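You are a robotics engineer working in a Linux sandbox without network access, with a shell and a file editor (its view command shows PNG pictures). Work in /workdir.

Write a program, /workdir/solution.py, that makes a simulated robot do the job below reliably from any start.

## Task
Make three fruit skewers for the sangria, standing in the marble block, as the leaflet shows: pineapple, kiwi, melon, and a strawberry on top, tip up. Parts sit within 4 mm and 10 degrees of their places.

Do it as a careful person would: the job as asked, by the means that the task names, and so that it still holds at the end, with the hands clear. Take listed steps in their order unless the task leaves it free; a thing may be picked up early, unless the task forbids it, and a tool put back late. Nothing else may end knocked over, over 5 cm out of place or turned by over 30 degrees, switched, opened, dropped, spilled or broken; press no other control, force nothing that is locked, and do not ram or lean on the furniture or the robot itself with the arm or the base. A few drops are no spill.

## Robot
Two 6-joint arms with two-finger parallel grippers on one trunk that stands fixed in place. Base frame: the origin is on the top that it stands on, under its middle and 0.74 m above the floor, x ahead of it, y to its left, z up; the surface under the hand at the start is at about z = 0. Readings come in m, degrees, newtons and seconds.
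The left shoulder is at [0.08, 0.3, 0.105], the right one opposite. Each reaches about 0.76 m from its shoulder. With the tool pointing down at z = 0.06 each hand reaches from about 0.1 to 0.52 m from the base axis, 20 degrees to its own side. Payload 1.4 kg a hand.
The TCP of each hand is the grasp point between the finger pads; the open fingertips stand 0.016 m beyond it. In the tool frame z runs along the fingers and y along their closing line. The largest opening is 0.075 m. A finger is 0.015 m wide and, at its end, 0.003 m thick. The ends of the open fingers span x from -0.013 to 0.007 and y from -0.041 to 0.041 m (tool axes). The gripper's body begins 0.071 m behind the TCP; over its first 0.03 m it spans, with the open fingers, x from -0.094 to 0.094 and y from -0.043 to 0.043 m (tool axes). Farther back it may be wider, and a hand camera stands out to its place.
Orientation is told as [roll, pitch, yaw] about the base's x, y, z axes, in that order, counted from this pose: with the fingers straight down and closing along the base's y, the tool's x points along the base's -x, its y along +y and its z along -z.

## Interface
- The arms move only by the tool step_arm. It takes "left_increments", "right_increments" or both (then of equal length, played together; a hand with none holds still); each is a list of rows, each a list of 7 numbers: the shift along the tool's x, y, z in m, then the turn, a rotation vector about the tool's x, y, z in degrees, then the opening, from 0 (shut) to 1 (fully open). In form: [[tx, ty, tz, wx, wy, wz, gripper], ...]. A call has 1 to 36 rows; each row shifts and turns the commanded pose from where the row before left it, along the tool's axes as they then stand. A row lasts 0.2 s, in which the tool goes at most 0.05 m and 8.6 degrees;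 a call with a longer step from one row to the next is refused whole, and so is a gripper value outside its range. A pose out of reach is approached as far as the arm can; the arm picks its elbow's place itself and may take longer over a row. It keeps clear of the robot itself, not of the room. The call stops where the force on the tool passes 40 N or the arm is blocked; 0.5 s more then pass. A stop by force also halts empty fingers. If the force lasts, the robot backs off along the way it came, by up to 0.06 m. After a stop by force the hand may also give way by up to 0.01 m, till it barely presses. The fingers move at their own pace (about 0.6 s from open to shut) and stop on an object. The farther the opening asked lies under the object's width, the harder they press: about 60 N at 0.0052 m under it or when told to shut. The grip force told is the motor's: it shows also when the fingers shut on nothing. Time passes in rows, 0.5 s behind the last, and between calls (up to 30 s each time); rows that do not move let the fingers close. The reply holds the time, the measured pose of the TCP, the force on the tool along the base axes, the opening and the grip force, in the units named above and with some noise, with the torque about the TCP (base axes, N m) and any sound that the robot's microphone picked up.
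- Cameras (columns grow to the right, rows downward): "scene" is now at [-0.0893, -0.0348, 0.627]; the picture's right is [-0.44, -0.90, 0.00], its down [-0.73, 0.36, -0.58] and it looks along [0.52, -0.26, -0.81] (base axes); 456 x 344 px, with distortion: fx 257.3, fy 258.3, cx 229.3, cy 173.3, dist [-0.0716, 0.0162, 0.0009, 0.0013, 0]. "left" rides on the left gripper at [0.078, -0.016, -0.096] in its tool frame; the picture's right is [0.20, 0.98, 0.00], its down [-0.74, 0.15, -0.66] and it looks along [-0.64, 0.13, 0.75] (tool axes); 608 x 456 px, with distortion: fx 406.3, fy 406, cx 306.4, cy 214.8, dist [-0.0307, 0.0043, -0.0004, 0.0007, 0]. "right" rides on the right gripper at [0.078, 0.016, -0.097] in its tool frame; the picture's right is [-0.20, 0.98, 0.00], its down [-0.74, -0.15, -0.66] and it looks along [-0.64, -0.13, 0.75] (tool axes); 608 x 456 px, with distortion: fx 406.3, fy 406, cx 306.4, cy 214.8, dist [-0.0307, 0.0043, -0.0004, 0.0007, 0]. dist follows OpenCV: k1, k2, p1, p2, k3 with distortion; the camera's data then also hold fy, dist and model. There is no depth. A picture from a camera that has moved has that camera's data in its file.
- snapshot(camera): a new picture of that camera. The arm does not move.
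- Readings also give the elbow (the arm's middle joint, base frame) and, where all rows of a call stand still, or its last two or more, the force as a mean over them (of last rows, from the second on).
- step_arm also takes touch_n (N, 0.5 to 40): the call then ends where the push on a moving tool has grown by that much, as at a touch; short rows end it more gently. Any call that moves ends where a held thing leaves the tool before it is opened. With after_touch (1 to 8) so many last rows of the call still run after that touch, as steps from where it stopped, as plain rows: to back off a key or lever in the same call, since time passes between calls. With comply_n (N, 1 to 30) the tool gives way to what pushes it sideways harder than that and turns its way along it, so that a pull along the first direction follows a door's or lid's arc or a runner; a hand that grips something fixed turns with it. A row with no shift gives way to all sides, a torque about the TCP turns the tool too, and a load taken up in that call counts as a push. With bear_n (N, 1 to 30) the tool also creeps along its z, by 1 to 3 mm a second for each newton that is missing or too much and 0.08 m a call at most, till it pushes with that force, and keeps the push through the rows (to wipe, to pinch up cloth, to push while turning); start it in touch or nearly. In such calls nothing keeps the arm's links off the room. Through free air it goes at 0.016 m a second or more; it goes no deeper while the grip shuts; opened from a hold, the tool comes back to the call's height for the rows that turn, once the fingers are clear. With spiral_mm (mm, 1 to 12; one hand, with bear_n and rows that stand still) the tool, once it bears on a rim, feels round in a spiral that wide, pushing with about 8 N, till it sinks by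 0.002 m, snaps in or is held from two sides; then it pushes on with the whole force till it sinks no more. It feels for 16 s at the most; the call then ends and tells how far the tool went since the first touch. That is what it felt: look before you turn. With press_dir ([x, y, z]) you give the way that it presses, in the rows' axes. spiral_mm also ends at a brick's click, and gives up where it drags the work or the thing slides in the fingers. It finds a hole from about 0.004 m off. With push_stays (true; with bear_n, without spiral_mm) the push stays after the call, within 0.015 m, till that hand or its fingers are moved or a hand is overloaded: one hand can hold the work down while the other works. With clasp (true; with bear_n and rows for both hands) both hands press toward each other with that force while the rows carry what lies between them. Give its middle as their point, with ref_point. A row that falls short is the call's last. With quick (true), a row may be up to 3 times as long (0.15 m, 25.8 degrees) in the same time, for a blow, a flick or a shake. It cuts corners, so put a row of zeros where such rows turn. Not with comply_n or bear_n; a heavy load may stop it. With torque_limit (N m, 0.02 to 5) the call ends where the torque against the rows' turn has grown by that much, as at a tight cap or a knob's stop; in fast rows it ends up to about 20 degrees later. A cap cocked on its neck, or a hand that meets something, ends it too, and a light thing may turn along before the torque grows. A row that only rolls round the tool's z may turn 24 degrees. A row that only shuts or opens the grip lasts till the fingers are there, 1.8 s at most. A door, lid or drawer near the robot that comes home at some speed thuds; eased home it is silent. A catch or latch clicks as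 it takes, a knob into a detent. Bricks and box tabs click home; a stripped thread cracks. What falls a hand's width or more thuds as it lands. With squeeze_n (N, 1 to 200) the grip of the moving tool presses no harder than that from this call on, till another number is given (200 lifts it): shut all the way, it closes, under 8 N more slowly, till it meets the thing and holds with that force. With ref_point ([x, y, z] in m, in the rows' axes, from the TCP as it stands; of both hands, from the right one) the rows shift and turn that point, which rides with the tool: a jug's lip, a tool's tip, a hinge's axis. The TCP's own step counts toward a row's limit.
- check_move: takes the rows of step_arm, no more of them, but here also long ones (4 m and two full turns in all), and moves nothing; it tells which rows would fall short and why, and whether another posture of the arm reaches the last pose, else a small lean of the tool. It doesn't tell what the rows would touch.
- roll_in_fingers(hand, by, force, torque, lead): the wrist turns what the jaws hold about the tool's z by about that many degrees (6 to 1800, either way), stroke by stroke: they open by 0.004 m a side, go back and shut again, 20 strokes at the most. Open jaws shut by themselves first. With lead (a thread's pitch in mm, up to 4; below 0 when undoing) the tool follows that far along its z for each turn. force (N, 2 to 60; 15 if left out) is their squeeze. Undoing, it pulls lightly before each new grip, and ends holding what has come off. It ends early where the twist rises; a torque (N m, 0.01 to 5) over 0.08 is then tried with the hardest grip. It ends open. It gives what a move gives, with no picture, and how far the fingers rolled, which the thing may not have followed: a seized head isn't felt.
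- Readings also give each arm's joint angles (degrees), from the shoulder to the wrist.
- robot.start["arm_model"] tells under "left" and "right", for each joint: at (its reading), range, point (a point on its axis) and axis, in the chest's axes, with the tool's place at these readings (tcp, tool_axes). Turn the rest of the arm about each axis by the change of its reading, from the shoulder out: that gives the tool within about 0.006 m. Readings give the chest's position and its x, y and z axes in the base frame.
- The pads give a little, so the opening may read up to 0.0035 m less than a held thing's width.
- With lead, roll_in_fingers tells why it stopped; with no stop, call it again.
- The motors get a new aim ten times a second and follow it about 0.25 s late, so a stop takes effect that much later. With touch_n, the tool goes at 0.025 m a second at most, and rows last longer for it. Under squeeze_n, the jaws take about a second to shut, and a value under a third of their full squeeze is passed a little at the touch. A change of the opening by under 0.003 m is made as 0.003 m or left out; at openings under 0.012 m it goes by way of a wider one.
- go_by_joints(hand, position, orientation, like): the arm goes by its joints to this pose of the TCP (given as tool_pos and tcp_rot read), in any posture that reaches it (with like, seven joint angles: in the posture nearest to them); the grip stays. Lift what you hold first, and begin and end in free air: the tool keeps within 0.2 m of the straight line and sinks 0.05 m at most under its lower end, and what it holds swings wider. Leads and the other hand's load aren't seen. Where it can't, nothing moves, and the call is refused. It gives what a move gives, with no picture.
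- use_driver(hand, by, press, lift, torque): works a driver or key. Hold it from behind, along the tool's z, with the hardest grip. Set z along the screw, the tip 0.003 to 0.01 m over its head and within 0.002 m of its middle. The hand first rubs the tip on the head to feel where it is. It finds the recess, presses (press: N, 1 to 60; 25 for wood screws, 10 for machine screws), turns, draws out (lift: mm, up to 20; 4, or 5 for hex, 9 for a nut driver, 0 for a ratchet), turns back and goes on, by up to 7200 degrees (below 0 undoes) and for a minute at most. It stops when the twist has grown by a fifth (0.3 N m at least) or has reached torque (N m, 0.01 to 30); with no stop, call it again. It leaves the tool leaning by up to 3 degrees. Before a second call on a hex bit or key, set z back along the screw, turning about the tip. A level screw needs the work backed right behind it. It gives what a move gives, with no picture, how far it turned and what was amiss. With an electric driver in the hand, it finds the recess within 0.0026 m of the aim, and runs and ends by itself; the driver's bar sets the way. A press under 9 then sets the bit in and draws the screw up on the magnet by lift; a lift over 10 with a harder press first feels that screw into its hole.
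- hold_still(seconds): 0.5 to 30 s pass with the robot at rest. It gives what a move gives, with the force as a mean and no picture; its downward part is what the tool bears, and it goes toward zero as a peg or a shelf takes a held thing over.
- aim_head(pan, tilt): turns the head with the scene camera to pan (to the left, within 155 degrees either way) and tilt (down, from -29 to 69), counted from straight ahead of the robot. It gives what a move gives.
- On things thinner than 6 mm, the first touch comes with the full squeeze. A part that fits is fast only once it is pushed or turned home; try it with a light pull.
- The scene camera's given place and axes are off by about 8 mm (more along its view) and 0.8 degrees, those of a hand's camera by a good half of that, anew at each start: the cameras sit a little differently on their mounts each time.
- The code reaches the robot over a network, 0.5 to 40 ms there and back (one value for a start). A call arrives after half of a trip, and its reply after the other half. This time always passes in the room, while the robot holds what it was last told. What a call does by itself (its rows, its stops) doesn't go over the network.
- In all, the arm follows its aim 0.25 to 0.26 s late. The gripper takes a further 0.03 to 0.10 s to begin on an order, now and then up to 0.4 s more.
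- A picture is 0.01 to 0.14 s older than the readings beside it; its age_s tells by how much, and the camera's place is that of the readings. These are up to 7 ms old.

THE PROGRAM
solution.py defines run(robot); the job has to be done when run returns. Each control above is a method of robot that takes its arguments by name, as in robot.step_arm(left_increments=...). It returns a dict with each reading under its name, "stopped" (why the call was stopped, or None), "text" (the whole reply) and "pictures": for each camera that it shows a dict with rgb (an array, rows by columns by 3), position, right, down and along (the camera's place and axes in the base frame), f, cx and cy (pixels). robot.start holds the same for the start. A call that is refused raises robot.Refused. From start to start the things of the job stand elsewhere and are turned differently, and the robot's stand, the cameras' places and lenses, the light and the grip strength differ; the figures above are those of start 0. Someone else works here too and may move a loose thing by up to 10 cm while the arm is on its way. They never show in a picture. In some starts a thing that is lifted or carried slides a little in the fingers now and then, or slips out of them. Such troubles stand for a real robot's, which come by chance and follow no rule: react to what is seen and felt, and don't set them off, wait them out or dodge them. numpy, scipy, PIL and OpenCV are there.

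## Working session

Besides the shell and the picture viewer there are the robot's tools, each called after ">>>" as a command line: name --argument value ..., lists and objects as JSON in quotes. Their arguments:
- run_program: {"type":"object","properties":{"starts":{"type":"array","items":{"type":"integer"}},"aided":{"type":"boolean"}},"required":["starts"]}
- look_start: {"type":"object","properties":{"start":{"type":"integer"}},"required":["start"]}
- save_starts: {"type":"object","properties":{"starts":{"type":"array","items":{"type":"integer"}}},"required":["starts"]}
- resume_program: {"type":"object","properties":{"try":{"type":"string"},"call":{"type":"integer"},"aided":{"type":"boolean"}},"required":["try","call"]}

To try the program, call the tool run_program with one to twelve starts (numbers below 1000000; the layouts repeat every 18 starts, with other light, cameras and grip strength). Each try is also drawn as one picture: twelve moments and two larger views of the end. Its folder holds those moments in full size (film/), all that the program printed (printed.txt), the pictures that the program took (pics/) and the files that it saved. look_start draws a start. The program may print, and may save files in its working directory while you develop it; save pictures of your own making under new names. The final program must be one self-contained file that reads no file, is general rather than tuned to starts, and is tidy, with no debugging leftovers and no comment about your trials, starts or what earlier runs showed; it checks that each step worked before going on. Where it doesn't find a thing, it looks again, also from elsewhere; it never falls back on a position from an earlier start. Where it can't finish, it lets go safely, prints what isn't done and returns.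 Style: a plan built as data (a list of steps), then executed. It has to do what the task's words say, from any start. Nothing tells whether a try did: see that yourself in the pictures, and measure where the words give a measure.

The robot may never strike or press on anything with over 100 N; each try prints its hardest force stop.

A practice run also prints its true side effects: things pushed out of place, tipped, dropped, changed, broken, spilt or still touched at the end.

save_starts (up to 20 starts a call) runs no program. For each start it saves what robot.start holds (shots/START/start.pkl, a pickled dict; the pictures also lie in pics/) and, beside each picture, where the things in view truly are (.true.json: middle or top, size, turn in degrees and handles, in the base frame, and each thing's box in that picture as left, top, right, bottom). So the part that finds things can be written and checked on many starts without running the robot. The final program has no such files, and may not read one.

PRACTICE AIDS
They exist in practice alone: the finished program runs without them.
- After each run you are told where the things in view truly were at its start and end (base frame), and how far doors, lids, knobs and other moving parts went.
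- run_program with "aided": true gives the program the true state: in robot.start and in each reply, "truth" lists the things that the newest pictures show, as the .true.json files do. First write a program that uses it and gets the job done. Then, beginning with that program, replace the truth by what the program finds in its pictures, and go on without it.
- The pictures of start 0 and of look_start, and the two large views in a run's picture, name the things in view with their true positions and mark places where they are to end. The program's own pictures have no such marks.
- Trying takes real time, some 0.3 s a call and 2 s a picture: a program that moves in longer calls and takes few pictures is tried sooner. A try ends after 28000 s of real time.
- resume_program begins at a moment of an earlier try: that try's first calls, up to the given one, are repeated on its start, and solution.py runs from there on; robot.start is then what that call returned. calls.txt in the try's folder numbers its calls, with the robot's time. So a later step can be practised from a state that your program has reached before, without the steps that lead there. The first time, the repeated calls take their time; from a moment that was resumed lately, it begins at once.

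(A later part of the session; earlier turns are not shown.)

View /workdir/runs/035_start9/film.png

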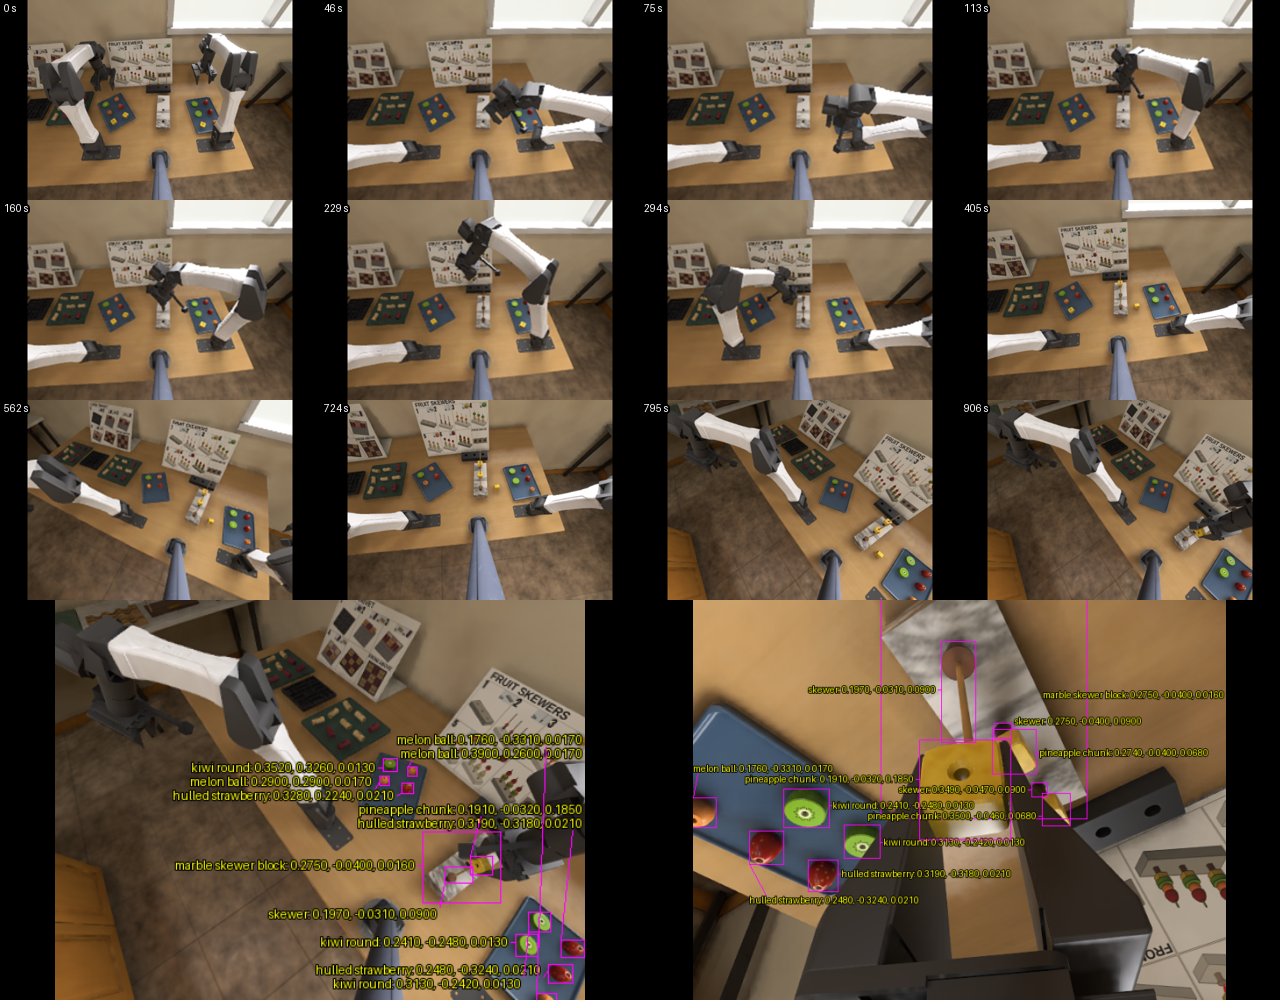

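```bash
cd /workdir && sed -n '215,431p' runs/035_start9/log.txt | cut -c1-230; cat dev/tail.py
```

```text
251 choose pineapple hole 1 left at [234. 252.   5.] tilt 24 t=661s
253   move l 1 legs to [ 30. -29. 133.  70. 111.  66.] [212. 235.  94.] off [-6.2 -1.   0.3] F [1.8, 1.8, 0.9]
254   look l bl hid| pi 0.99/100 p1.0 c2 | me 0.95/59 p1.0 c0 | st 0.99/78 p0.7 c0 | ki 0.95/61 p1.0 c0 | me 0.93/50 p1.0 c1 | 
255   move l 1 legs to [ 30. -29. 133.  70. 111.  66.] [206. 234.  94.] off [ 0.1 -1.1  0.7] F [-0.4, 0.0, -0.9]
256   look l bl hid| pi 0.98/96 p1.0 c1 | me 0.95/58 p1.0 c0 | st 0.99/77 p0.7 c0 | ki 0.95/60 p1.0 c0 | me 0.90/47 p0.9 c1 | 
257   move l 1 legs to [ 24. -26. 142.  56. 109.  60.] [222. 242.  48.] off [-0.3  1.2  0.5] F [-0.2, -3.0, 2.9]
258   look l bl hid| pi 0.97/113 p1.0 c1 | me 0.99/68 p0.9 c0 | st 0.92/85 p0.7 c1 | ki 0.91/51 p1.0 c0 | me hid| 
259   move l 1 legs to [ 23. -25. 143.  54. 109.  59.] [224. 244.  43.] off [-0.4 -0.3  0.2] F [-0.5, -1.2, 2.5]
260   move l 1 legs to [ 23. -24. 144.  53. 109.  59.] [225. 247.  39.] off [ 0.3 -1.5  0.2] F [0.5, -1.9, 1.8]
261   move l 1 legs to [ 22. -24. 144.  51. 109.  58.] [227. 248.  35.] off [-0.1 -1.3 -0.4] F [-0.8, -1.5, 1.8]
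262   move l 1 legs to [ 21. -23. 145.  50. 109.  57.] [230. 250.  31.] off [-0.5 -1.4 -1.2] F [0.8, -1.8, 1.4]
263   move l 1 legs to [ 21. -23. 146.  48. 109.  57.] [231. 250.  26.] off [-0.7 -0.1  0. ] F [0.8, 0.4, 0.3]
263 settle 0 calls, left [-0.9  0.  -0. ]
265 shut [(28.1, 4.2), (28.1, 4.0)]
266   move l 1 legs to [ 20. -26. 137.  59. 108.  56.] [232. 249.  70.] off [-0.8  0.4 -0.3] F [0.6, -0.6, -2.4]
267   move l 1 legs to [ 52.  23.  60.  81.  75. -31.] [278. -38. 200.] off [0.1 0.  0. ] F [-4.1, 5.2, -5.5]
268   look l pi 0.89/93 p0.9 c0 | bl 1.00/15 c0 | sk 0.93/83 c1 | sk 0.97/106 c2 | pi 0.98/54 p0.9 c1 | ki 1.00/22 p0.9 c0 | ki 1.00/56 p1.0 c1 | H[ 0.1  0.1 -0.9] -22
269   move l 1 legs to [ 53.  25.  59.  82.  76. -31.] [277. -38. 193.] off [-1.5 -1.8  0.5] F [-2.1, 3.8, -2.2]
273 settle 4 calls, left [ 0.  -0.  -0.5]
274   look l pi 0.89/94 p0.9 c0 | bl 1.00/28 c0 | sk 0.90/82 c2 | sk 0.96/105 c2 | pi 0.95/63 p0.8 c0 | ki hid| ki 1.00/56 p1.0 c1 | H[ 0.1  0.1 -0.9] -22
275   move l 1 legs to [ 53.  24.  63.  79.  76. -31.] [275. -40. 182.] off [0.7 0.  0.2] F [4.7, -4.9, 3.2]
276   look l pi 0.89/94 p0.9 c0 | bl 0.97/36 c2 | sk 0.99/90 c5 | sk 0.97/117 c7 | pi 0.96/82 p0.7 c4 | ki hid| ki 0.96/48 p1.0 c0 | H[ 0.1  0.1 -0.9] -22
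277   move l 1 legs to [ 53.  22.  83.  62.  74. -37.] [277. -40. 108.] off [-0.7  0.3 -2.3] F [3.1, -3.1, 2.4]
279   move l 1 legs to [ 48.  14.  91.  62.  73. -42.] [280.   3. 113.] off [-0.2  0.8  0.8] F [2.1, -3.7, 0.0]
280   move l 1 legs to [ 43.   9.  93.  66.  70. -47.] [283.  36. 137.] off [ 0.7 -0.5  0.3] F [2.6, -3.4, 1.1]
281   look l bl 1.00/273 c0 | sk 0.92/120 c3 | pi 0.92/65 p0.9 c1 | sk 0.80/164 c0 | sk 0.94/50 c1 | pi 0.97/69 p0.9 c2 | ho 0.95/122 c6 | 
283   move l 1 legs to [-128.   22.   57.   72.   90.    0.] [-215.  653.  222.] off [-0.5 -0.1  3.9] F [5.1, -5.2, -6.8]
285   move r 1 legs to [ 65. -41. 125.  78.  95.  20.] [ 113. -198.  143.] off [-1.5  2.5  1.9] F [1.0, 0.0, 2.5]
286   look r bl 0.97/124 c0 | ki 0.96/81 p0.6 c0 | sk hid| ki 0.96/67 p0.6 c1 | sk 0.89/78 c2 | 
286   discover  []
287   move r 1 legs to [-28. -28. 120.  69.  93.  11.] [ 211. -384.  145.] off [ 0.5 -1.5  0.2] F [-0.9, 2.1, -2.8]
288   look r bl hid| st 0.98/57 p0.6 c3 | 
288   discover  []
289   move r 1 legs to [-42. -22. 119.  63.  90.  -0.] [ 215. -441.  139.] off [-0.6  0.9 -0.1] F [-1.7, 3.1, -2.7]
290   look r bl hid| 
290   discover pi 0.75/38 p0.4 c0 | [('pi', [132.0, -657.0])]
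290 choose pineapple hole 0 right at [ 132. -657.   -3.] tilt 18 t=798s
292   move r 1 legs to [-74.  20.  86.  74. 105. 102.] [ 152. -652.   90.] off [ 1.8 -1.4  0.3] F [-1.6, 3.9, -1.8]
293   look r bl hid| pi 0.17/17 p0.0 c0 pi? 0.37/38 p0.0 c33 pi? 0.44/48 p0.0 c14 X| 
293 PRINT pineapple 3: the pineapple is not where it was thought to be
294   move r 1 legs to [-72. -14. 116.  58.  93.   8.] [ 130. -534.  126.] off [-0.3 -0.5 -0.1] F [-0.3, -3.1, 2.4]
295   look r bl hid| 
295   discover  []
296   move r 1 legs to [-128.   22.   57.   72.   90.    0.] [-205. -630.  214.] off [-1.1  1.1  0.4] F [5.6, 5.8, -6.2]
300   move r 1 legs to [ 72. -48. 131.  76. 100.  28.] [ 105. -203.  127.] off [-1.   2.2  1.2] F [-0.5, 1.7, 2.1]
301   look r bl 0.96/134 c27 X| ki 0.96/26 p0.4 c10 | sk hid| ki 0.99/68 p0.9 c6 | sk 0.92/83 c6 | 
301   discover  []
303   move r 1 legs to [-128.   22.   57.   72.   90.    0.] [-206. -630.  213.] off [0.2 0.3 1.4] F [3.2, 2.5, -4.4]
304   move l 1 legs to [ 19. -45. 128.  81.  96.  17.] [158. 266. 145.] off [0.2 1.7 0. ] F [0.6, -2.5, 2.7]
305   look l bl hid| me 1.00/52 p1.0 c16 | st 1.00/34 p0.9 c8 | ki 0.95/40 p1.0 c0 | me 0.98/42 p1.0 c4 | 
305   discover  []
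306   move l 1 legs to [-128.   22.   57.   72.   90.    0.] [-215.  655.  227.] off [-0.2 -2.2 -0.4] F [4.2, -4.7, -4.2]
308   move r 1 legs to [ 46. -21. 117.  62.  87.  -4.] [ 212. -141.  143.] off [-0.6  1.1  1.1] F [3.9, 1.2, 2.3]
309   look r bl 1.00/205 c2 | sk 0.87/163 c8 | sk 0.83/95 c3 | pi 0.98/64 p0.9 c1 | sk 0.85/93 c3 | 
309   discover pi 1.00/29 p1.0 c1 | [('pi', [213.0, -126.0])]
309 choose pineapple hole 0 right at [ 213. -126.    1.] tilt 24 t=894s
311   move r 1 legs to [ 32. -22. 131.  58.  65. -58.] [ 217. -166.   88.] off [-1.7  0.8 -0.9] F [0.3, 1.1, 1.8]
312   look r bl 0.98/208 c1 | pi 0.47/48 p0.6 c15 pi? 0.49/50 p0.6 c11 pi? 0.38/40 p0.6 c11 X| sk 0.82/141 c3 | sk hid| pi 1.00/17 p0.9 c0 | sk 0.85/55 c1 | 
312 PRINT pineapple 3: the pineapple is not where it was thought to be
313   move r 2 legs to [ 68. -45. 130.  76.  97.  25.] [ 106. -202.  127.] off [0.4 0.5 1.4] F [1.2, 0.0, 2.2]
314   look r bl 0.96/126 c7 | ki 0.98/56 p0.5 c2 | sk hid| ki 0.96/66 p0.8 c0 | sk 0.91/77 c2 | 
314   discover  []
315   move r 1 legs to [ 39.  -9. 109.  58.  89.   0.] [ 274. -129.  142.] off [-0.2  1.  -1.3] F [-3.6, -0.9, -2.9]
316   look r bl 0.99/111 c1 | sk 0.76/74 c5 | pi 0.99/84 p0.9 c1 | sk 0.83/98 c5 | pi 0.97/64 p0.9 c0 | 
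316   discover  []
318   move r 1 legs to [-128.   22.   57.   72.   90.    0.] [-208. -626.  210.] off [ 1.7 -3.1  4.6] F [4.7, 2.9, -3.4]
319   move l 1 legs to [ -0. -33. 121.  77.  88.  -1.] [206. 294. 154.] off [-1.5  3.  -0.1] F [1.4, 2.0, 1.4]
320   look l bl hid| me 1.00/58 p1.0 c1 | st 0.97/60 p0.8 c0 | ki 0.98/62 p1.0 c0 | me 1.00/38 p1.0 c1 | 
320   discover  []
321   move l 1 legs to [-128.   22.   57.   72.   90.    0.] [-220.  650.  227.] off [ 5.2  2.9 -0.1] F [5.0, -4.2, -3.9]
322   move r 1 legs to [-20. -26. 120.  71.  94.  17.] [ 218. -358.  139.] off [-1.  -0.8  0.1] F [4.2, -0.3, 2.8]
323   look r bl hid| st 0.96/77 p0.7 c1 | 
323   discover  []
324   move r 1 legs to [-41. -22. 118.  64.  91.   3.] [ 216. -437.  141.] off [-0.4 -1.   0.4] F [-1.3, 2.4, -1.4]
325   look r bl hid| 
325   discover  []
326   move r 1 legs to [-128.   22.   57.   72.   90.    0.] [-205. -627.  214.] off [-1.2 -2.4  1.1] F [3.5, 2.6, -2.8]
328   move l 1 legs to [22. 30. 66. 61. 88. -0.] [482. 114. 127.] off [-0.4  0.1  4. ] F [-0.4, 1.0, 0.9]
329   look l bl hid| 
329   discover  []
330   move l 1 legs to [29. 29. 67. 63. 88. -1.] [445.  70. 131.] off [ 2.9 -0.4  2.2] F [4.5, -1.9, -1.1]
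331   look l bl hid| ho 0.97/293 c1 | 
331   discover  []
333   move l 1 legs to [-128.   22.   57.   72.   90.    0.] [-216.  646.  231.] off [ 0.4  7.5 -4.8] F [3.9, -3.5, -4.5]
337   move r 1 legs to [ 74. -47. 131.  77. 103.  36.] [ 104. -203.  125.] off [-0.5  3.3  2. ] F [2.2, 0.2, 1.5]
338   look r bl 0.94/131 c10 | ki 0.98/50 p0.4 c2 | st hid| sk 0.89/40 c2 | ki 0.95/62 p0.9 c0 | 
338   discover  []
339   move r 1 legs to [ 46. -23. 120.  60.  88.  -1.] [ 210. -142.  134.] off [0.9 0.1 1.2] F [-1.6, -1.0, -3.2]
340   look r bl 0.97/192 c0 | sk 0.89/171 c5 | sk 0.86/106 c3 | pi 1.00/54 p0.9 c0 | sk 0.91/102 c3 | 
340   discover  []
341   move r 1 legs to [ 39.  -9. 110.  57.  88.  -2.] [ 273. -123.  135.] off [ 0.5 -1.   2.1] F [-3.0, -1.4, -2.4]
342   look r bl 0.98/115 c0 | sk 0.81/60 c8 | pi 1.00/86 p0.9 c1 | sk 0.84/107 c4 | pi 1.00/66 p0.9 c0 | 
342   discover  []
343   move r 1 legs to [-33. -26. 121.  65.  98.  23.] [ 220. -414.  140.] off [-1.4  0.3 -0.8] F [3.1, -1.0, 2.1]
344   look r bl hid| 
344   discover  []
345   move r 1 legs to [-29. -32. 122.  72.  93.   9.] [ 194. -378.  147.] off [-0.1 -0.7  0.4] F [0.5, -1.5, 1.7]
346   look r bl hid| st 1.00/82 p0.7 c1 | 
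346   discover  []
347   move r 1 legs to [-33. -27. 121.  66.  95.  14.] [ 214. -408.  141.] off [-0.2  1.8  0.1] F [-2.1, 1.7, -2.3]
348   look r bl hid| 
348   discover  []
349   move r 1 legs to [-128.   22.   57.   72.   90.    0.] [-205. -628.  213.] off [-1.3 -1.5  2.1] F [4.1, 4.2, -4.6]
351   move l 1 legs to [27. 32. 64. 64. 94. 11.] [465.  79. 133.] off [-0.3  1.9 -4.2] F [4.3, -2.5, 3.2]
352   look l bl hid| 
352   discover  []
354   move l 1 legs to [-128.   22.   57.   72.   90.    0.] [-212.  652.  233.] off [-3.4  1.3 -6.5] F [3.7, -3.5, -4.6]
357   move r 1 legs to [ 36. -37. 122.  83. 102.  47.] [ 160. -236.  150.] off [-1.   1.9  1.5] F [2.4, -0.8, 2.6]
358   look r bl 0.96/23 c1 | me 0.99/66 p0.5 c2 | ki 0.95/74 p0.6 c0 | st 1.00/62 p0.7 c0 | ki 0.98/55 p0.5 c0 | 
358   discover pi 1.00/31 p0.8 c1 | [('pi', [195.0, -136.0])]
358 choose pineapple hole 0 right at [ 195. -136.   25.] tilt 24 t=1127s
360   move r 1 legs to [ 59. -13. 117.  72. 105.  61.] [ 175. -130.  118.] off [-1.2  1.6 -0.5] F [-0.7, -3.3, -1.9]
361   look r bl 0.97/114 c0 | pi 0.71/62 p0.6 c64 pi? 0.71/62 p0.5 c28 pi? 0.72/63 p0.6 c16 | sk 0.87/175 c18 | sk 0.92/48 c5 | pi 1.00/78 p0.8 c8 | ki 0.97/77 p0.6 c1 | 
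362   move r 1 legs to [ 51. -12. 119.  66.  99.  51.] [ 192. -127.  103.] off [ 0.7 -0.5  0.3] F [-0.8, 0.1, 1.4]
363   look r bl 0.97/107 c1 | pi 0.75/70 p0.6 c12 | sk 0.79/157 c5 | sk 0.94/34 c0 | pi 0.99/66 p0.9 c2 | ki 0.99/88 p0.7 c0 | 
364   move r 1 legs to [ 49.  -9. 117.  67.  97.  49.] [ 199. -127.  102.] off [ 0.2 -0.3 -0.1] F [-2.3, -2.2, -1.5]
365   look r bl 0.96/93 c1 | pi 0.62/58 p0.6 c28 pi? 0.70/65 p0.7 c19 | sk 0.85/40 c3 | pi 1.00/75 p0.9 c2 | ki 0.99/89 p0.8 c0 | sk hid| 
366   move r 1 legs to [ 44.   0. 121.  59.  93.  45.] [ 213. -128.   51.] off [-0.  -0.4  1.1] F [-1.1, 1.7, 2.4]
367   look r bl 1.00/56 c2 | pi 0.66/77 p0.5 c23 pi? 0.68/79 p0.5 c7 | pi 1.00/21 p1.0 c0 | ki 1.00/107 p0.8 c1 | pi hid| ki 0.96/23 p0.7 c0 | 
368   move r 1 legs to [ 44.   2. 121.  59.  93.  46.] [ 213. -131.   43.] off [0.1 2.6 2.2] F [-1.1, -0.3, 1.5]
369   move r 1 legs to [ 44.   4. 121.  58.  93.  46.] [ 213. -129.   39.] off [ 0.4 -0.3 -0. ] F [-1.8, -3.0, -0.3]
370   move r 1 legs to [ 43.   5. 121.  58.  93.  47.] [ 214. -129.   34.] off [-1.2  0.6  0.1] F [-2.5, -2.0, -2.4]
371   move r 1 legs to [ 43.   7. 120.  58.  93.  47.] [ 214. -129.   28.] off [-0.4 -0.6 -0.4] F [-0.6, -1.6, 0.1]
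371 settle 0 calls, left [-0.1 -0.6 -0.3]
373 shut [(28.1, 5.3), (28.1, 5.6)]
374   move r 1 legs to [ 43.   4. 113.  68.  93.  48.] [ 215. -127.   71.] off [-0.8 -0.1  0.7] F [0.0, 0.0, -2.6]
375   move r 3 legs to [ 60.  -4.  91.  70.  80. -20.] [203. -39. 199.] off [-0.2  0.5  0.7] F [0.3, -0.4, -0.2]
376   look r pi 0.74/79 p0.9 c4 | bl 0.95/38 c1 | sk 0.98/88 c1 | sk 0.87/97 c5 | pi 1.00/51 p0.9 c2 | sk 0.85/35 c1 | pi 1.00/60 p0.9 c1 | H[ 0.5  0.  -0.5] -19
377   move r 1 legs to [ 60.   1.  87.  74.  81. -19.] [203. -36. 197.] off [-1.6 -0.8 -3.1] F [-1.5, -4.2, -3.0]
380 settle 3 calls, left [-0.6 -1.6 -2.1]
381   look r pi 0.74/70 p0.9 c11 | bl 0.98/63 c0 | sk 0.97/86 c40 sk? 0.99/89 c2 | sk 0.89/95 c4 | pi 1.00/65 p0.8 c2 | sk 0.81/29 c0 | pi 1.00/62 p0.9 c1 | H[ 0.3 -0.  -0.4] -18
383 settle 2 calls, left [ 0.1 -0.3 -0.7]
384   look r pi 0.71/69 p0.9 c34 pi? 0.77/73 p1.0 c7 | bl 0.97/68 c0 | sk 0.97/88 c39 sk? 0.99/89 c3 | sk 0.87/92 c2 | pi 1.00/71 p0.8 c1 | sk 0.79/22 c1 | pi 0.98/57 p0.9 c1 | H[-0.3 -0.1 -0.8] -12
386 settle 2 calls, left [-0.3 -0.3 -1. ]
387   look r pi 0.83/78 p1.0 c14 | bl 0.99/81 c1 | sk 0.96/117 c20 | sk 0.86/87 c4 | pi 1.00/85 p0.8 c1 | sk 0.76/37 c1 | pi 0.99/71 p0.9 c0 | H[-0.4 -0.2 -0.6] -10
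390 settle 3 calls, left [0.1 0.1 0.1]
391   look r pi 0.76/74 p1.0 c15 | bl 0.97/98 c3 | sk 0.95/131 c11 | sk 0.84/83 c3 | pi 1.00/82 p0.8 c1 | sk 0.85/51 c2 | pi 0.99/78 p0.9 c0 | H[-0.9 -0.2 -0.3] -9
392   move r 1 legs to [ 66.   8.  81.  81.  89. -15.] [196. -38. 186.] off [ 0.6  3.2 -3.1] F [-0.1, -1.3, 4.3]
393   look r pi 0.63/61 p1.0 c131 pi? 0.70/79 p0.9 c46 pi? 0.76/75 p0.9 c9 | bl 0.99/143 c1 | sk 0.90/154 c12 | sk 0.83/82 c2 | pi 1.00/79 p0.8 c1 | sk 0.89/63 c1 | pi 0.99/76 p0.9 c0 | H[-3.3 -0.7 -6.1] 2
394   move r 1 legs to [ 64.   7.  79.  82.  87. -16.] [193. -38. 191.] off [2.4 2.4 8.6] F [-0.3, -0.4, -2.2]
395   look r pi 0.72/79 p0.9 c2 | bl 0.99/123 c2 | sk 0.89/154 c2 | sk 0.91/88 c5 | pi 1.00/81 p0.8 c1 | sk 0.87/45 c2 | pi 1.00/79 p0.9 c0 | H[-3.  -0.6 -6.4] 3
395 PRINT pineapple 3: the right arm cannot follow a straight line there
396   look r pi 0.74/80 p0.9 c4 | bl 0.99/121 c0 | sk 0.90/155 c1 | sk 0.85/82 c3 | pi 1.00/81 p0.8 c0 | sk 0.81/42 c2 | H[-2.9 -0.6 -6.4] 4
396 PRINT pineapple 3: the right arm cannot get there
396 PRINT pineapple 3: the right arm cannot get there
397   look r pi 0.71/76 p0.9 c1 | bl 0.99/120 c0 | sk 0.89/152 c1 | sk 0.85/82 c3 | pi 1.00/81 p0.8 c0 | sk 0.81/42 c2 | H[-2.8 -0.6 -6.4] 4
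397 PRINT pineapple 3: the right arm cannot get there
398   look r pi 0.72/77 p1.0 c2 | bl 0.99/121 c1 | sk 0.90/153 c2 | sk 0.85/82 c3 | pi 1.00/81 p0.8 c0 | sk 0.81/42 c2 | H[-2.8 -0.6 -6.5] 4
398 PRINT pineapple 3: the right arm cannot get there
399   look r pi 0.70/75 p1.0 c3 | bl 0.98/120 c1 | sk 0.91/154 c1 | sk 0.85/82 c2 | pi 1.00/81 p0.8 c0 | sk 0.79/41 c2 | H[-2.7 -0.6 -6.6] 5
399 PRINT pineapple 3: the right arm cannot get there
399 PRINT taking the hands away: the right arm cannot get there
400   look r pi 0.71/76 p0.9 c2 | bl 0.98/121 c1 | sk 0.93/158 c1 | sk 0.81/79 c2 | pi 1.00/81 p0.8 c1 | sk 0.83/43 c2 | H[-2.6 -0.6 -6.6] 5
400 PRINT taking the hands away: the right arm cannot get there
401   look r pi 0.72/76 p0.9 c1 | bl 0.98/122 c2 | sk 0.92/156 c1 | sk 0.78/76 c2 | pi 1.00/81 p0.8 c1 | sk 0.83/43 c2 | H[-2.6 -0.6 -6.7] 5
401 PRINT taking the hands away: the right arm cannot get there
402   look r pi 0.71/76 p0.9 c1 | bl 0.98/120 c2 | sk 0.90/153 c1 | sk 0.81/79 c2 | pi 1.00/81 p0.8 c1 | sk 0.79/41 c1 | H[-2.6 -0.6 -6.7] 5
402 PRINT taking the hands away: the right arm cannot get there
402 PRINT taking the hands away: the right arm cannot get there
403   look r pi 0.73/78 p0.9 c3 | bl 0.98/120 c3 | sk 0.93/159 c2 | sk 0.80/78 c2 | pi 1.00/81 p0.8 c2 | sk 0.77/40 c1 | H[-2.5 -0.6 -6.7] 5
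403 PRINT taking the hands away: the right arm cannot get there
404   look r pi 0.71/77 p0.9 c3 | bl 0.98/120 c4 | sk 0.91/155 c1 | sk 0.84/81 c2 | pi 1.00/81 p0.8 c3 | sk 0.87/45 c2 | H[-2.5 -0.6 -6.8] 5
404 PRINT taking the hands away: the right arm cannot get there
405   look r pi 0.71/76 p0.9 c0 | bl 0.99/121 c4 | sk 0.92/157 c1 | sk 0.82/80 c2 | pi 1.00/81 p0.8 c3 | sk 0.81/42 c1 | H[-2.4 -0.6 -6.8] 5
405 PRINT taking the hands away: the right arm cannot get there
405 PRINT pineapple 3: the right arm cannot get there
406   look r pi 0.73/78 p0.9 c1 | bl 0.99/121 c5 | sk 0.90/154 c1 | sk 0.84/81 c2 | pi 1.00/81 p0.8 c3 | sk 0.77/41 c2 | H[-2.4 -0.6 -6.8] 5
407   move r 2 legs to [53.  4. 86. 87. 85. 86.] [192. -37. 189.] off [2.6 1.9 5.3] F [2.4, 1.0, 1.3]
408   look r pi 0.64/69 p0.6 c2 pi? 0.69/77 p0.6 c1 | bl 0.97/176 c1 | sk 0.83/104 c53 sk? 0.86/107 c19 | sk 0.86/24 c0 | pi 0.96/45 p0.6 c1 | sk 0.80/16 c0 | pi 0.93/39 p0.6 c1 | H[-2.6 -0.5 -7.1] 5
409   move r 1 legs to [53.  1. 90. 84. 85. 87.] [189. -40. 188.] off [ 0.7  1.2 -0.5] F [1.6, 0.1, 3.4]
411 settle 2 calls, left [ 0.1 -0.1 -0.8]
412   look r pi 0.67/72 p0.6 c2 pi? 0.67/78 p0.6 c3 pi? 0.70/72 p0.6 c0 | bl 0.99/177 c1 | sk 0.89/111 c24 sk? 0.87/109 c5 | sk 0.97/28 c0 | pi 0.84/36 p0.6 c5 | sk 0.88/22 c0 | pi 0.90/37 p0.5 c1 | H[-2.4 -0.4 -7.5] 2
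417 settle 5 calls, left [ 0.3  0.3 -0.6]
418   look r pi 0.72/80 p0.6 c2 | bl 0.99/170 c2 | sk 0.85/108 c23 sk? 0.86/109 c4 | sk 0.91/29 c0 | pi 0.88/37 p0.6 c6 | sk 0.83/20 c0 | pi 0.93/37 p0.6 c1 | H[-2.  -0.4 -7.7] 4
425 settle 7 calls, left [-0.2  0.4  0.7]
426   look r pi 0.73/83 p0.6 c17 | bl 0.99/169 c0 | sk 0.88/112 c6 | sk 0.91/49 c0 | pi 0.89/49 p0.5 c2 | sk 0.93/56 c0 | pi 1.00/47 p0.5 c1 | H[-2.  -0.4 -8.5] 2
427 settle 1 calls, left [ 0.4 -0.2 -0.1]
428   look r pi 0.73/82 p0.6 c7 | bl 0.99/170 c2 | sk 0.84/109 c7 | sk 0.89/51 c0 | pi 0.89/50 p0.5 c1 | sk 0.94/64 c0 | pi 0.96/46 p0.5 c0 | H[-1.4 -0.2 -9.5] 1
428 PRINT pineapple 3: the pineapple does not come to rest over its place
429   look r pi 0.73/83 p0.6 c3 | bl 0.99/169 c0 | sk 0.84/108 c4 | sk 0.89/51 c0 | pi 0.89/50 p0.5 c1 | sk 0.94/64 c0 | H[ -1.   -0.2 -10.1] 1
430   move r 1 legs to [55.  1. 88. 85. 89. 81.] [192. -45. 186.] off [-1.2  1.8  4.2] F [-1.3, -4.1, -1.6]
431   look r pi 0.70/70 p0.6 c6 | bl 0.99/154 c0 | sk 0.86/123 c4 | sk 0.94/30 c0 | pi 0.92/45 p0.7 c4 | sk hid| pi 0.95/35 p0.6 c0 | H[ -0.9  -0.1 -10.4] 1
432   move r 1 legs to [55.  1. 90. 83. 90. 81.] [190. -42. 186.] off [ 0.3  0.  -2. ] F [2.4, 1.5, 3.8]
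437 settle 5 calls, left [-0.1  0.1  0.1]
438   look r pi 0.72/82 p0.6 c28 pi? 0.74/84 p0.6 c2 | bl 1.00/159 c2 | sk 0.85/121 c31 sk? 0.85/121 c2 | sk hid| pi 0.95/38 p0.6 c6 | sk hid| pi 0.96/23 p0.5 c0 | H[ -1.5  -0.1 -11.4] 2
441 settle 3 calls, left [0.  0.1 0.3]
442   look r pi 0.75/86 p0.6 c6 | bl 0.99/162 c1 | sk 0.87/123 c30 sk? 0.84/119 c3 | sk 0.79/11 c0 | pi 0.91/39 p0.6 c4 | sk hid| pi 0.97/30 p0.6 c0 | H[ -1.6  -0.2 -11.8] 2
445 settle 3 calls, left [-0.8 -1.4 -0.4]
446   look r pi 0.71/72 p0.6 c5 | bl 0.99/163 c1 | sk 0.91/130 c105 sk? 0.89/127 c10 | sk hid| pi 0.91/29 p0.6 c3 | sk hid| pi 1.00/19 p0.5 c1 | H[ -1.6  -0.2 -12. ] 2
450 settle 4 calls, left [-0.2 -0.2 -0. ]
451   look r pi 0.73/84 p0.6 c2 | bl 0.99/165 c1 | sk 0.87/122 c46 sk? 0.87/122 c4 | sk hid| pi 0.80/24 p0.5 c2 | sk hid| pi 0.86/12 p0.6 c0 | H[ -1.5  -0.2 -12.2] 2
451 PRINT pineapple 3: the pineapple does not come to rest over its place
452   look r pi 0.76/78 p0.6 c3 | bl 0.99/166 c1 | sk 0.86/121 c0 | sk hid| pi 0.77/23 p0.5 c2 | sk hid| H[ -1.5  -0.2 -12.3] 2
452 PRINT pineapple 3: the right arm cannot get there
452 PRINT pineapple 3: the right arm cannot get there
453   look r pi 0.73/84 p0.6 c1 | bl 0.99/167 c0 | sk 0.86/121 c0 | sk hid| pi 0.83/25 p0.5 c1 | sk hid| H[ -1.4  -0.2 -12.4] 2
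453 PRINT pineapple 3: the right arm cannot get there
454   look r pi 0.76/78 p0.6 c5 | bl 0.99/168 c0 | sk 0.87/122 c0 | sk hid| pi 0.73/22 p0.5 c2 | sk hid| H[ -1.4  -0.2 -12.4] 2
454 PRINT pineapple 3: the right arm cannot get there
455   look r pi 0.72/83 p0.6 c2 | bl 0.99/168 c1 | sk 0.87/123 c0 | sk hid| pi 0.80/24 p0.5 c0 | sk hid| H[ -1.4  -0.2 -12.5] 2
455 PRINT pineapple 3: the right arm cannot get there
455 PRINT taking the hands away: the right arm cannot get there
456   look r pi 0.72/82 p0.6 c1 | bl 0.99/167 c1 | sk 0.88/124 c0 | sk hid| pi 0.80/24 p0.5 c1 | sk hid| H[ -1.4  -0.2 -12.5] 2
456 PRINT taking the hands away: the right arm cannot get there
457   look r pi 0.73/75 p0.6 c3 | bl 0.99/167 c1 | sk 0.87/123 c0 | sk hid| pi 0.83/25 p0.5 c1 | sk hid| H[ -1.4  -0.2 -12.6] 2
457 PRINT taking the hands away: the right arm cannot get there
458   look r pi 0.74/84 p0.6 c0 | bl 0.99/167 c0 | sk 0.87/122 c0 | sk hid| pi 0.80/24 p0.5 c2 | sk hid| H[ -1.4  -0.2 -12.6] 2
458 PRINT taking the hands away: the right arm cannot get there
458 PRINT taking the hands away: the right arm cannot get there
459   look r pi 0.73/84 p0.6 c0 | bl 0.99/167 c0 | sk 0.87/122 c1 | sk hid| pi 0.90/27 p0.5 c1 | sk hid| H[ -1.3  -0.2 -12.6] 2
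459 PRINT taking the hands away: the right arm cannot get there
460   look r pi 0.73/83 p0.6 c0 | bl 0.99/167 c0 | sk 0.87/122 c1 | sk hid| pi 0.80/24 p0.5 c0 | sk hid| H[ -1.3  -0.2 -12.6] 2
460 PRINT taking the hands away: the right arm cannot get there
461   look r pi 0.69/79 p0.6 c0 | bl 0.99/167 c0 | sk 0.86/121 c1 | sk hid| pi 0.83/25 p0.5 c1 | sk hid| H[ -1.3  -0.2 -12.7] 2
461 PRINT taking the hands away: the right arm cannot get there
461 PRINT Not done: pineapple 3, kiwi 1, kiwi 2, kiwi 3, melon 1, melon 2, melon 3, strawberry 1, strawberry 2, strawberry 3, checking skewer 1, checking skewer 2, checking skewer 3, taking the hands away
461 cpu 172.552319271 real 1435.966718196869


import pickle,time,traceback,builtins
LOG=[]; OUT=open('log.txt','w'); np.set_printoptions(linewidth=200,suppress=True,precision=1)
def say(*a): builtins.print('%d'%(len(LOG)-1),*a,file=OUT,flush=True)
def print(*a): say('PRINT',*a); builtins.print('[%d]'%(len(LOG)-1),*a)
class Rec:
    def __init__(self, robot):
        self.r = robot; self.start = robot.start; self.Refused = robot.Refused
        LOG.append(('start', {}, robot.start))
    def __getattr__(self, n):
        f = getattr(self.r, n)
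        def g(**k):
            o = f(**k); s=dict(o); s['pictures']={c:{a:b for a,b in d.items() if a!='rgb'} for c,d in o['pictures'].items()}; LOG.append((n, k, s))
            if o['stopped']: say('STOPPED',o['stopped'])
            return o
        return g
LINE=[]; STATES={}; JOB=[]
def _trace(self,thing,fit,surprise,doubt): LINE.append('%s%s %.2f/%d%s c%d'%(thing.shape.name[:2],'' if not doubt.any() else '?',fit.share,fit.edges,'' if thing.shape.name not in PAINTS else ' p%.1f'%fit.paint,surprise))
Scene.trace=_trace
_measure=Scene.measure
def measure(self,picture,thing,*a,**k):
    r=_measure(self,picture,thing,*a,**k); LINE.append({True:'|',False:'X|',None:thing.shape.name[:2]+' hid|'}[r]); return r
Scene.measure=measure
def state(self,eye):
    return dict(eye=eye.pose,things=[(t.shape.name,t.pose,t.shape.solids[0].points[0,0] if 0 else 0) for t in self.besides(None) if t.shape.name!='arm'],openings=[a.opening for a in self.arms])
_look=Scene.look
def look(self,arm,*w):
    LINE.clear(); r=_look(self,arm,*w); say('  look',arm.side[0],' '.join(LINE),'' if not arm.load else 'H%s %.0f'%((carry(arm.load.value,grasp_of(arm.load.shape).height*UP)-grasp_of(arm.load.shape).pad)/MM,np.degrees(np.arctan2(arm.load.value[0,2],-arm.load.value[2,2])))); LINE.clear(); STATES[len(LOG)-1]=state(self,arm.eye); return r
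Scene.look=look
_disc=Scene.discover
def discover(self,p):
    n=len(self.loose); _disc(self,p); say('  discover',' '.join(LINE),[(t.shape.name[:2],(t.pose[:2,3]/MM).round().tolist()) for t in self.loose[n:]]); LINE.clear(); STATES[len(LOG)-1]=state(self,p.eye)
Scene.discover=discover
def logged(cls,name,after):
    f=getattr(cls,name)
    def g(self,*a,**k):
        n=len(LOG); r=f(self,*a,**k); s=after(self,len(LOG)-n,r,*a)
        if s: say(name,s)
        return r
    setattr(cls,name,g)
logged(Job,'choose',lambda s,n,r,sh,h:'NONE' if not r else '%s hole %d %s at %s tilt %.0f t=%ds'%(sh.name,h,r[0].side,(r[1].pose[:3,3]/MM).round(),r[2]/DEG,time.time()-T0))
logged(Job,'astray',lambda s,n,r,h:'%d %s'%(h,r/MM))
logged(Job,'straighten',lambda s,n,r,*a:print('(straightened)'))
logged(Job,'set_down',lambda s,n,r,*a:'done')
logged(Arm,'settle',lambda s,n,r,g,p,*a:'%d calls, left %s'%(n,(carry(g,p)-carry(s.pose,p))/MM))
logged(Arm,'shut',lambda s,n,r,*a:'%s'%[(round(o[s.side+'_opening']/MM,1),o[s.side+'_grasp_force']) for c,k,o in LOG[-n:]])
logged(Scene,'survey',lambda s,n,r:'%s %s'%(s.block.pose[:2,3]/MM,s.holder.pose[:2,3]/MM))
_follow=Arm.follow
def follow(self,legs,*a):
    _follow(self,legs,*a); goal=legs[-1][-1]; say('  move %s %d legs to'%(self.side[0],len(legs)),np.degrees(goal).round(),(self.pose[:3,3]/MM).round(),'off',gap(self.pose,self.tool(goal))[:3]/MM,'F',LOG[-1][2][self.side+'_ft_force'])
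Arm.follow=follow
_init=Scene.__init__
def init(self,robot): _init(self,robot); JOB.append(self)
Scene.__init__=init
_run=run; T0=time.time()
def run(robot):
    try: _run(Rec(robot))
    except Exception: s=traceback.format_exc(); say(s); builtins.print(s[-500:])
    finally:
        say('cpu',time.process_time(),'real',time.time()-T0); pickle.dump(LOG,open('log.pkl','wb')); pickle.dump(STATES,open('states.pkl','wb'))
```

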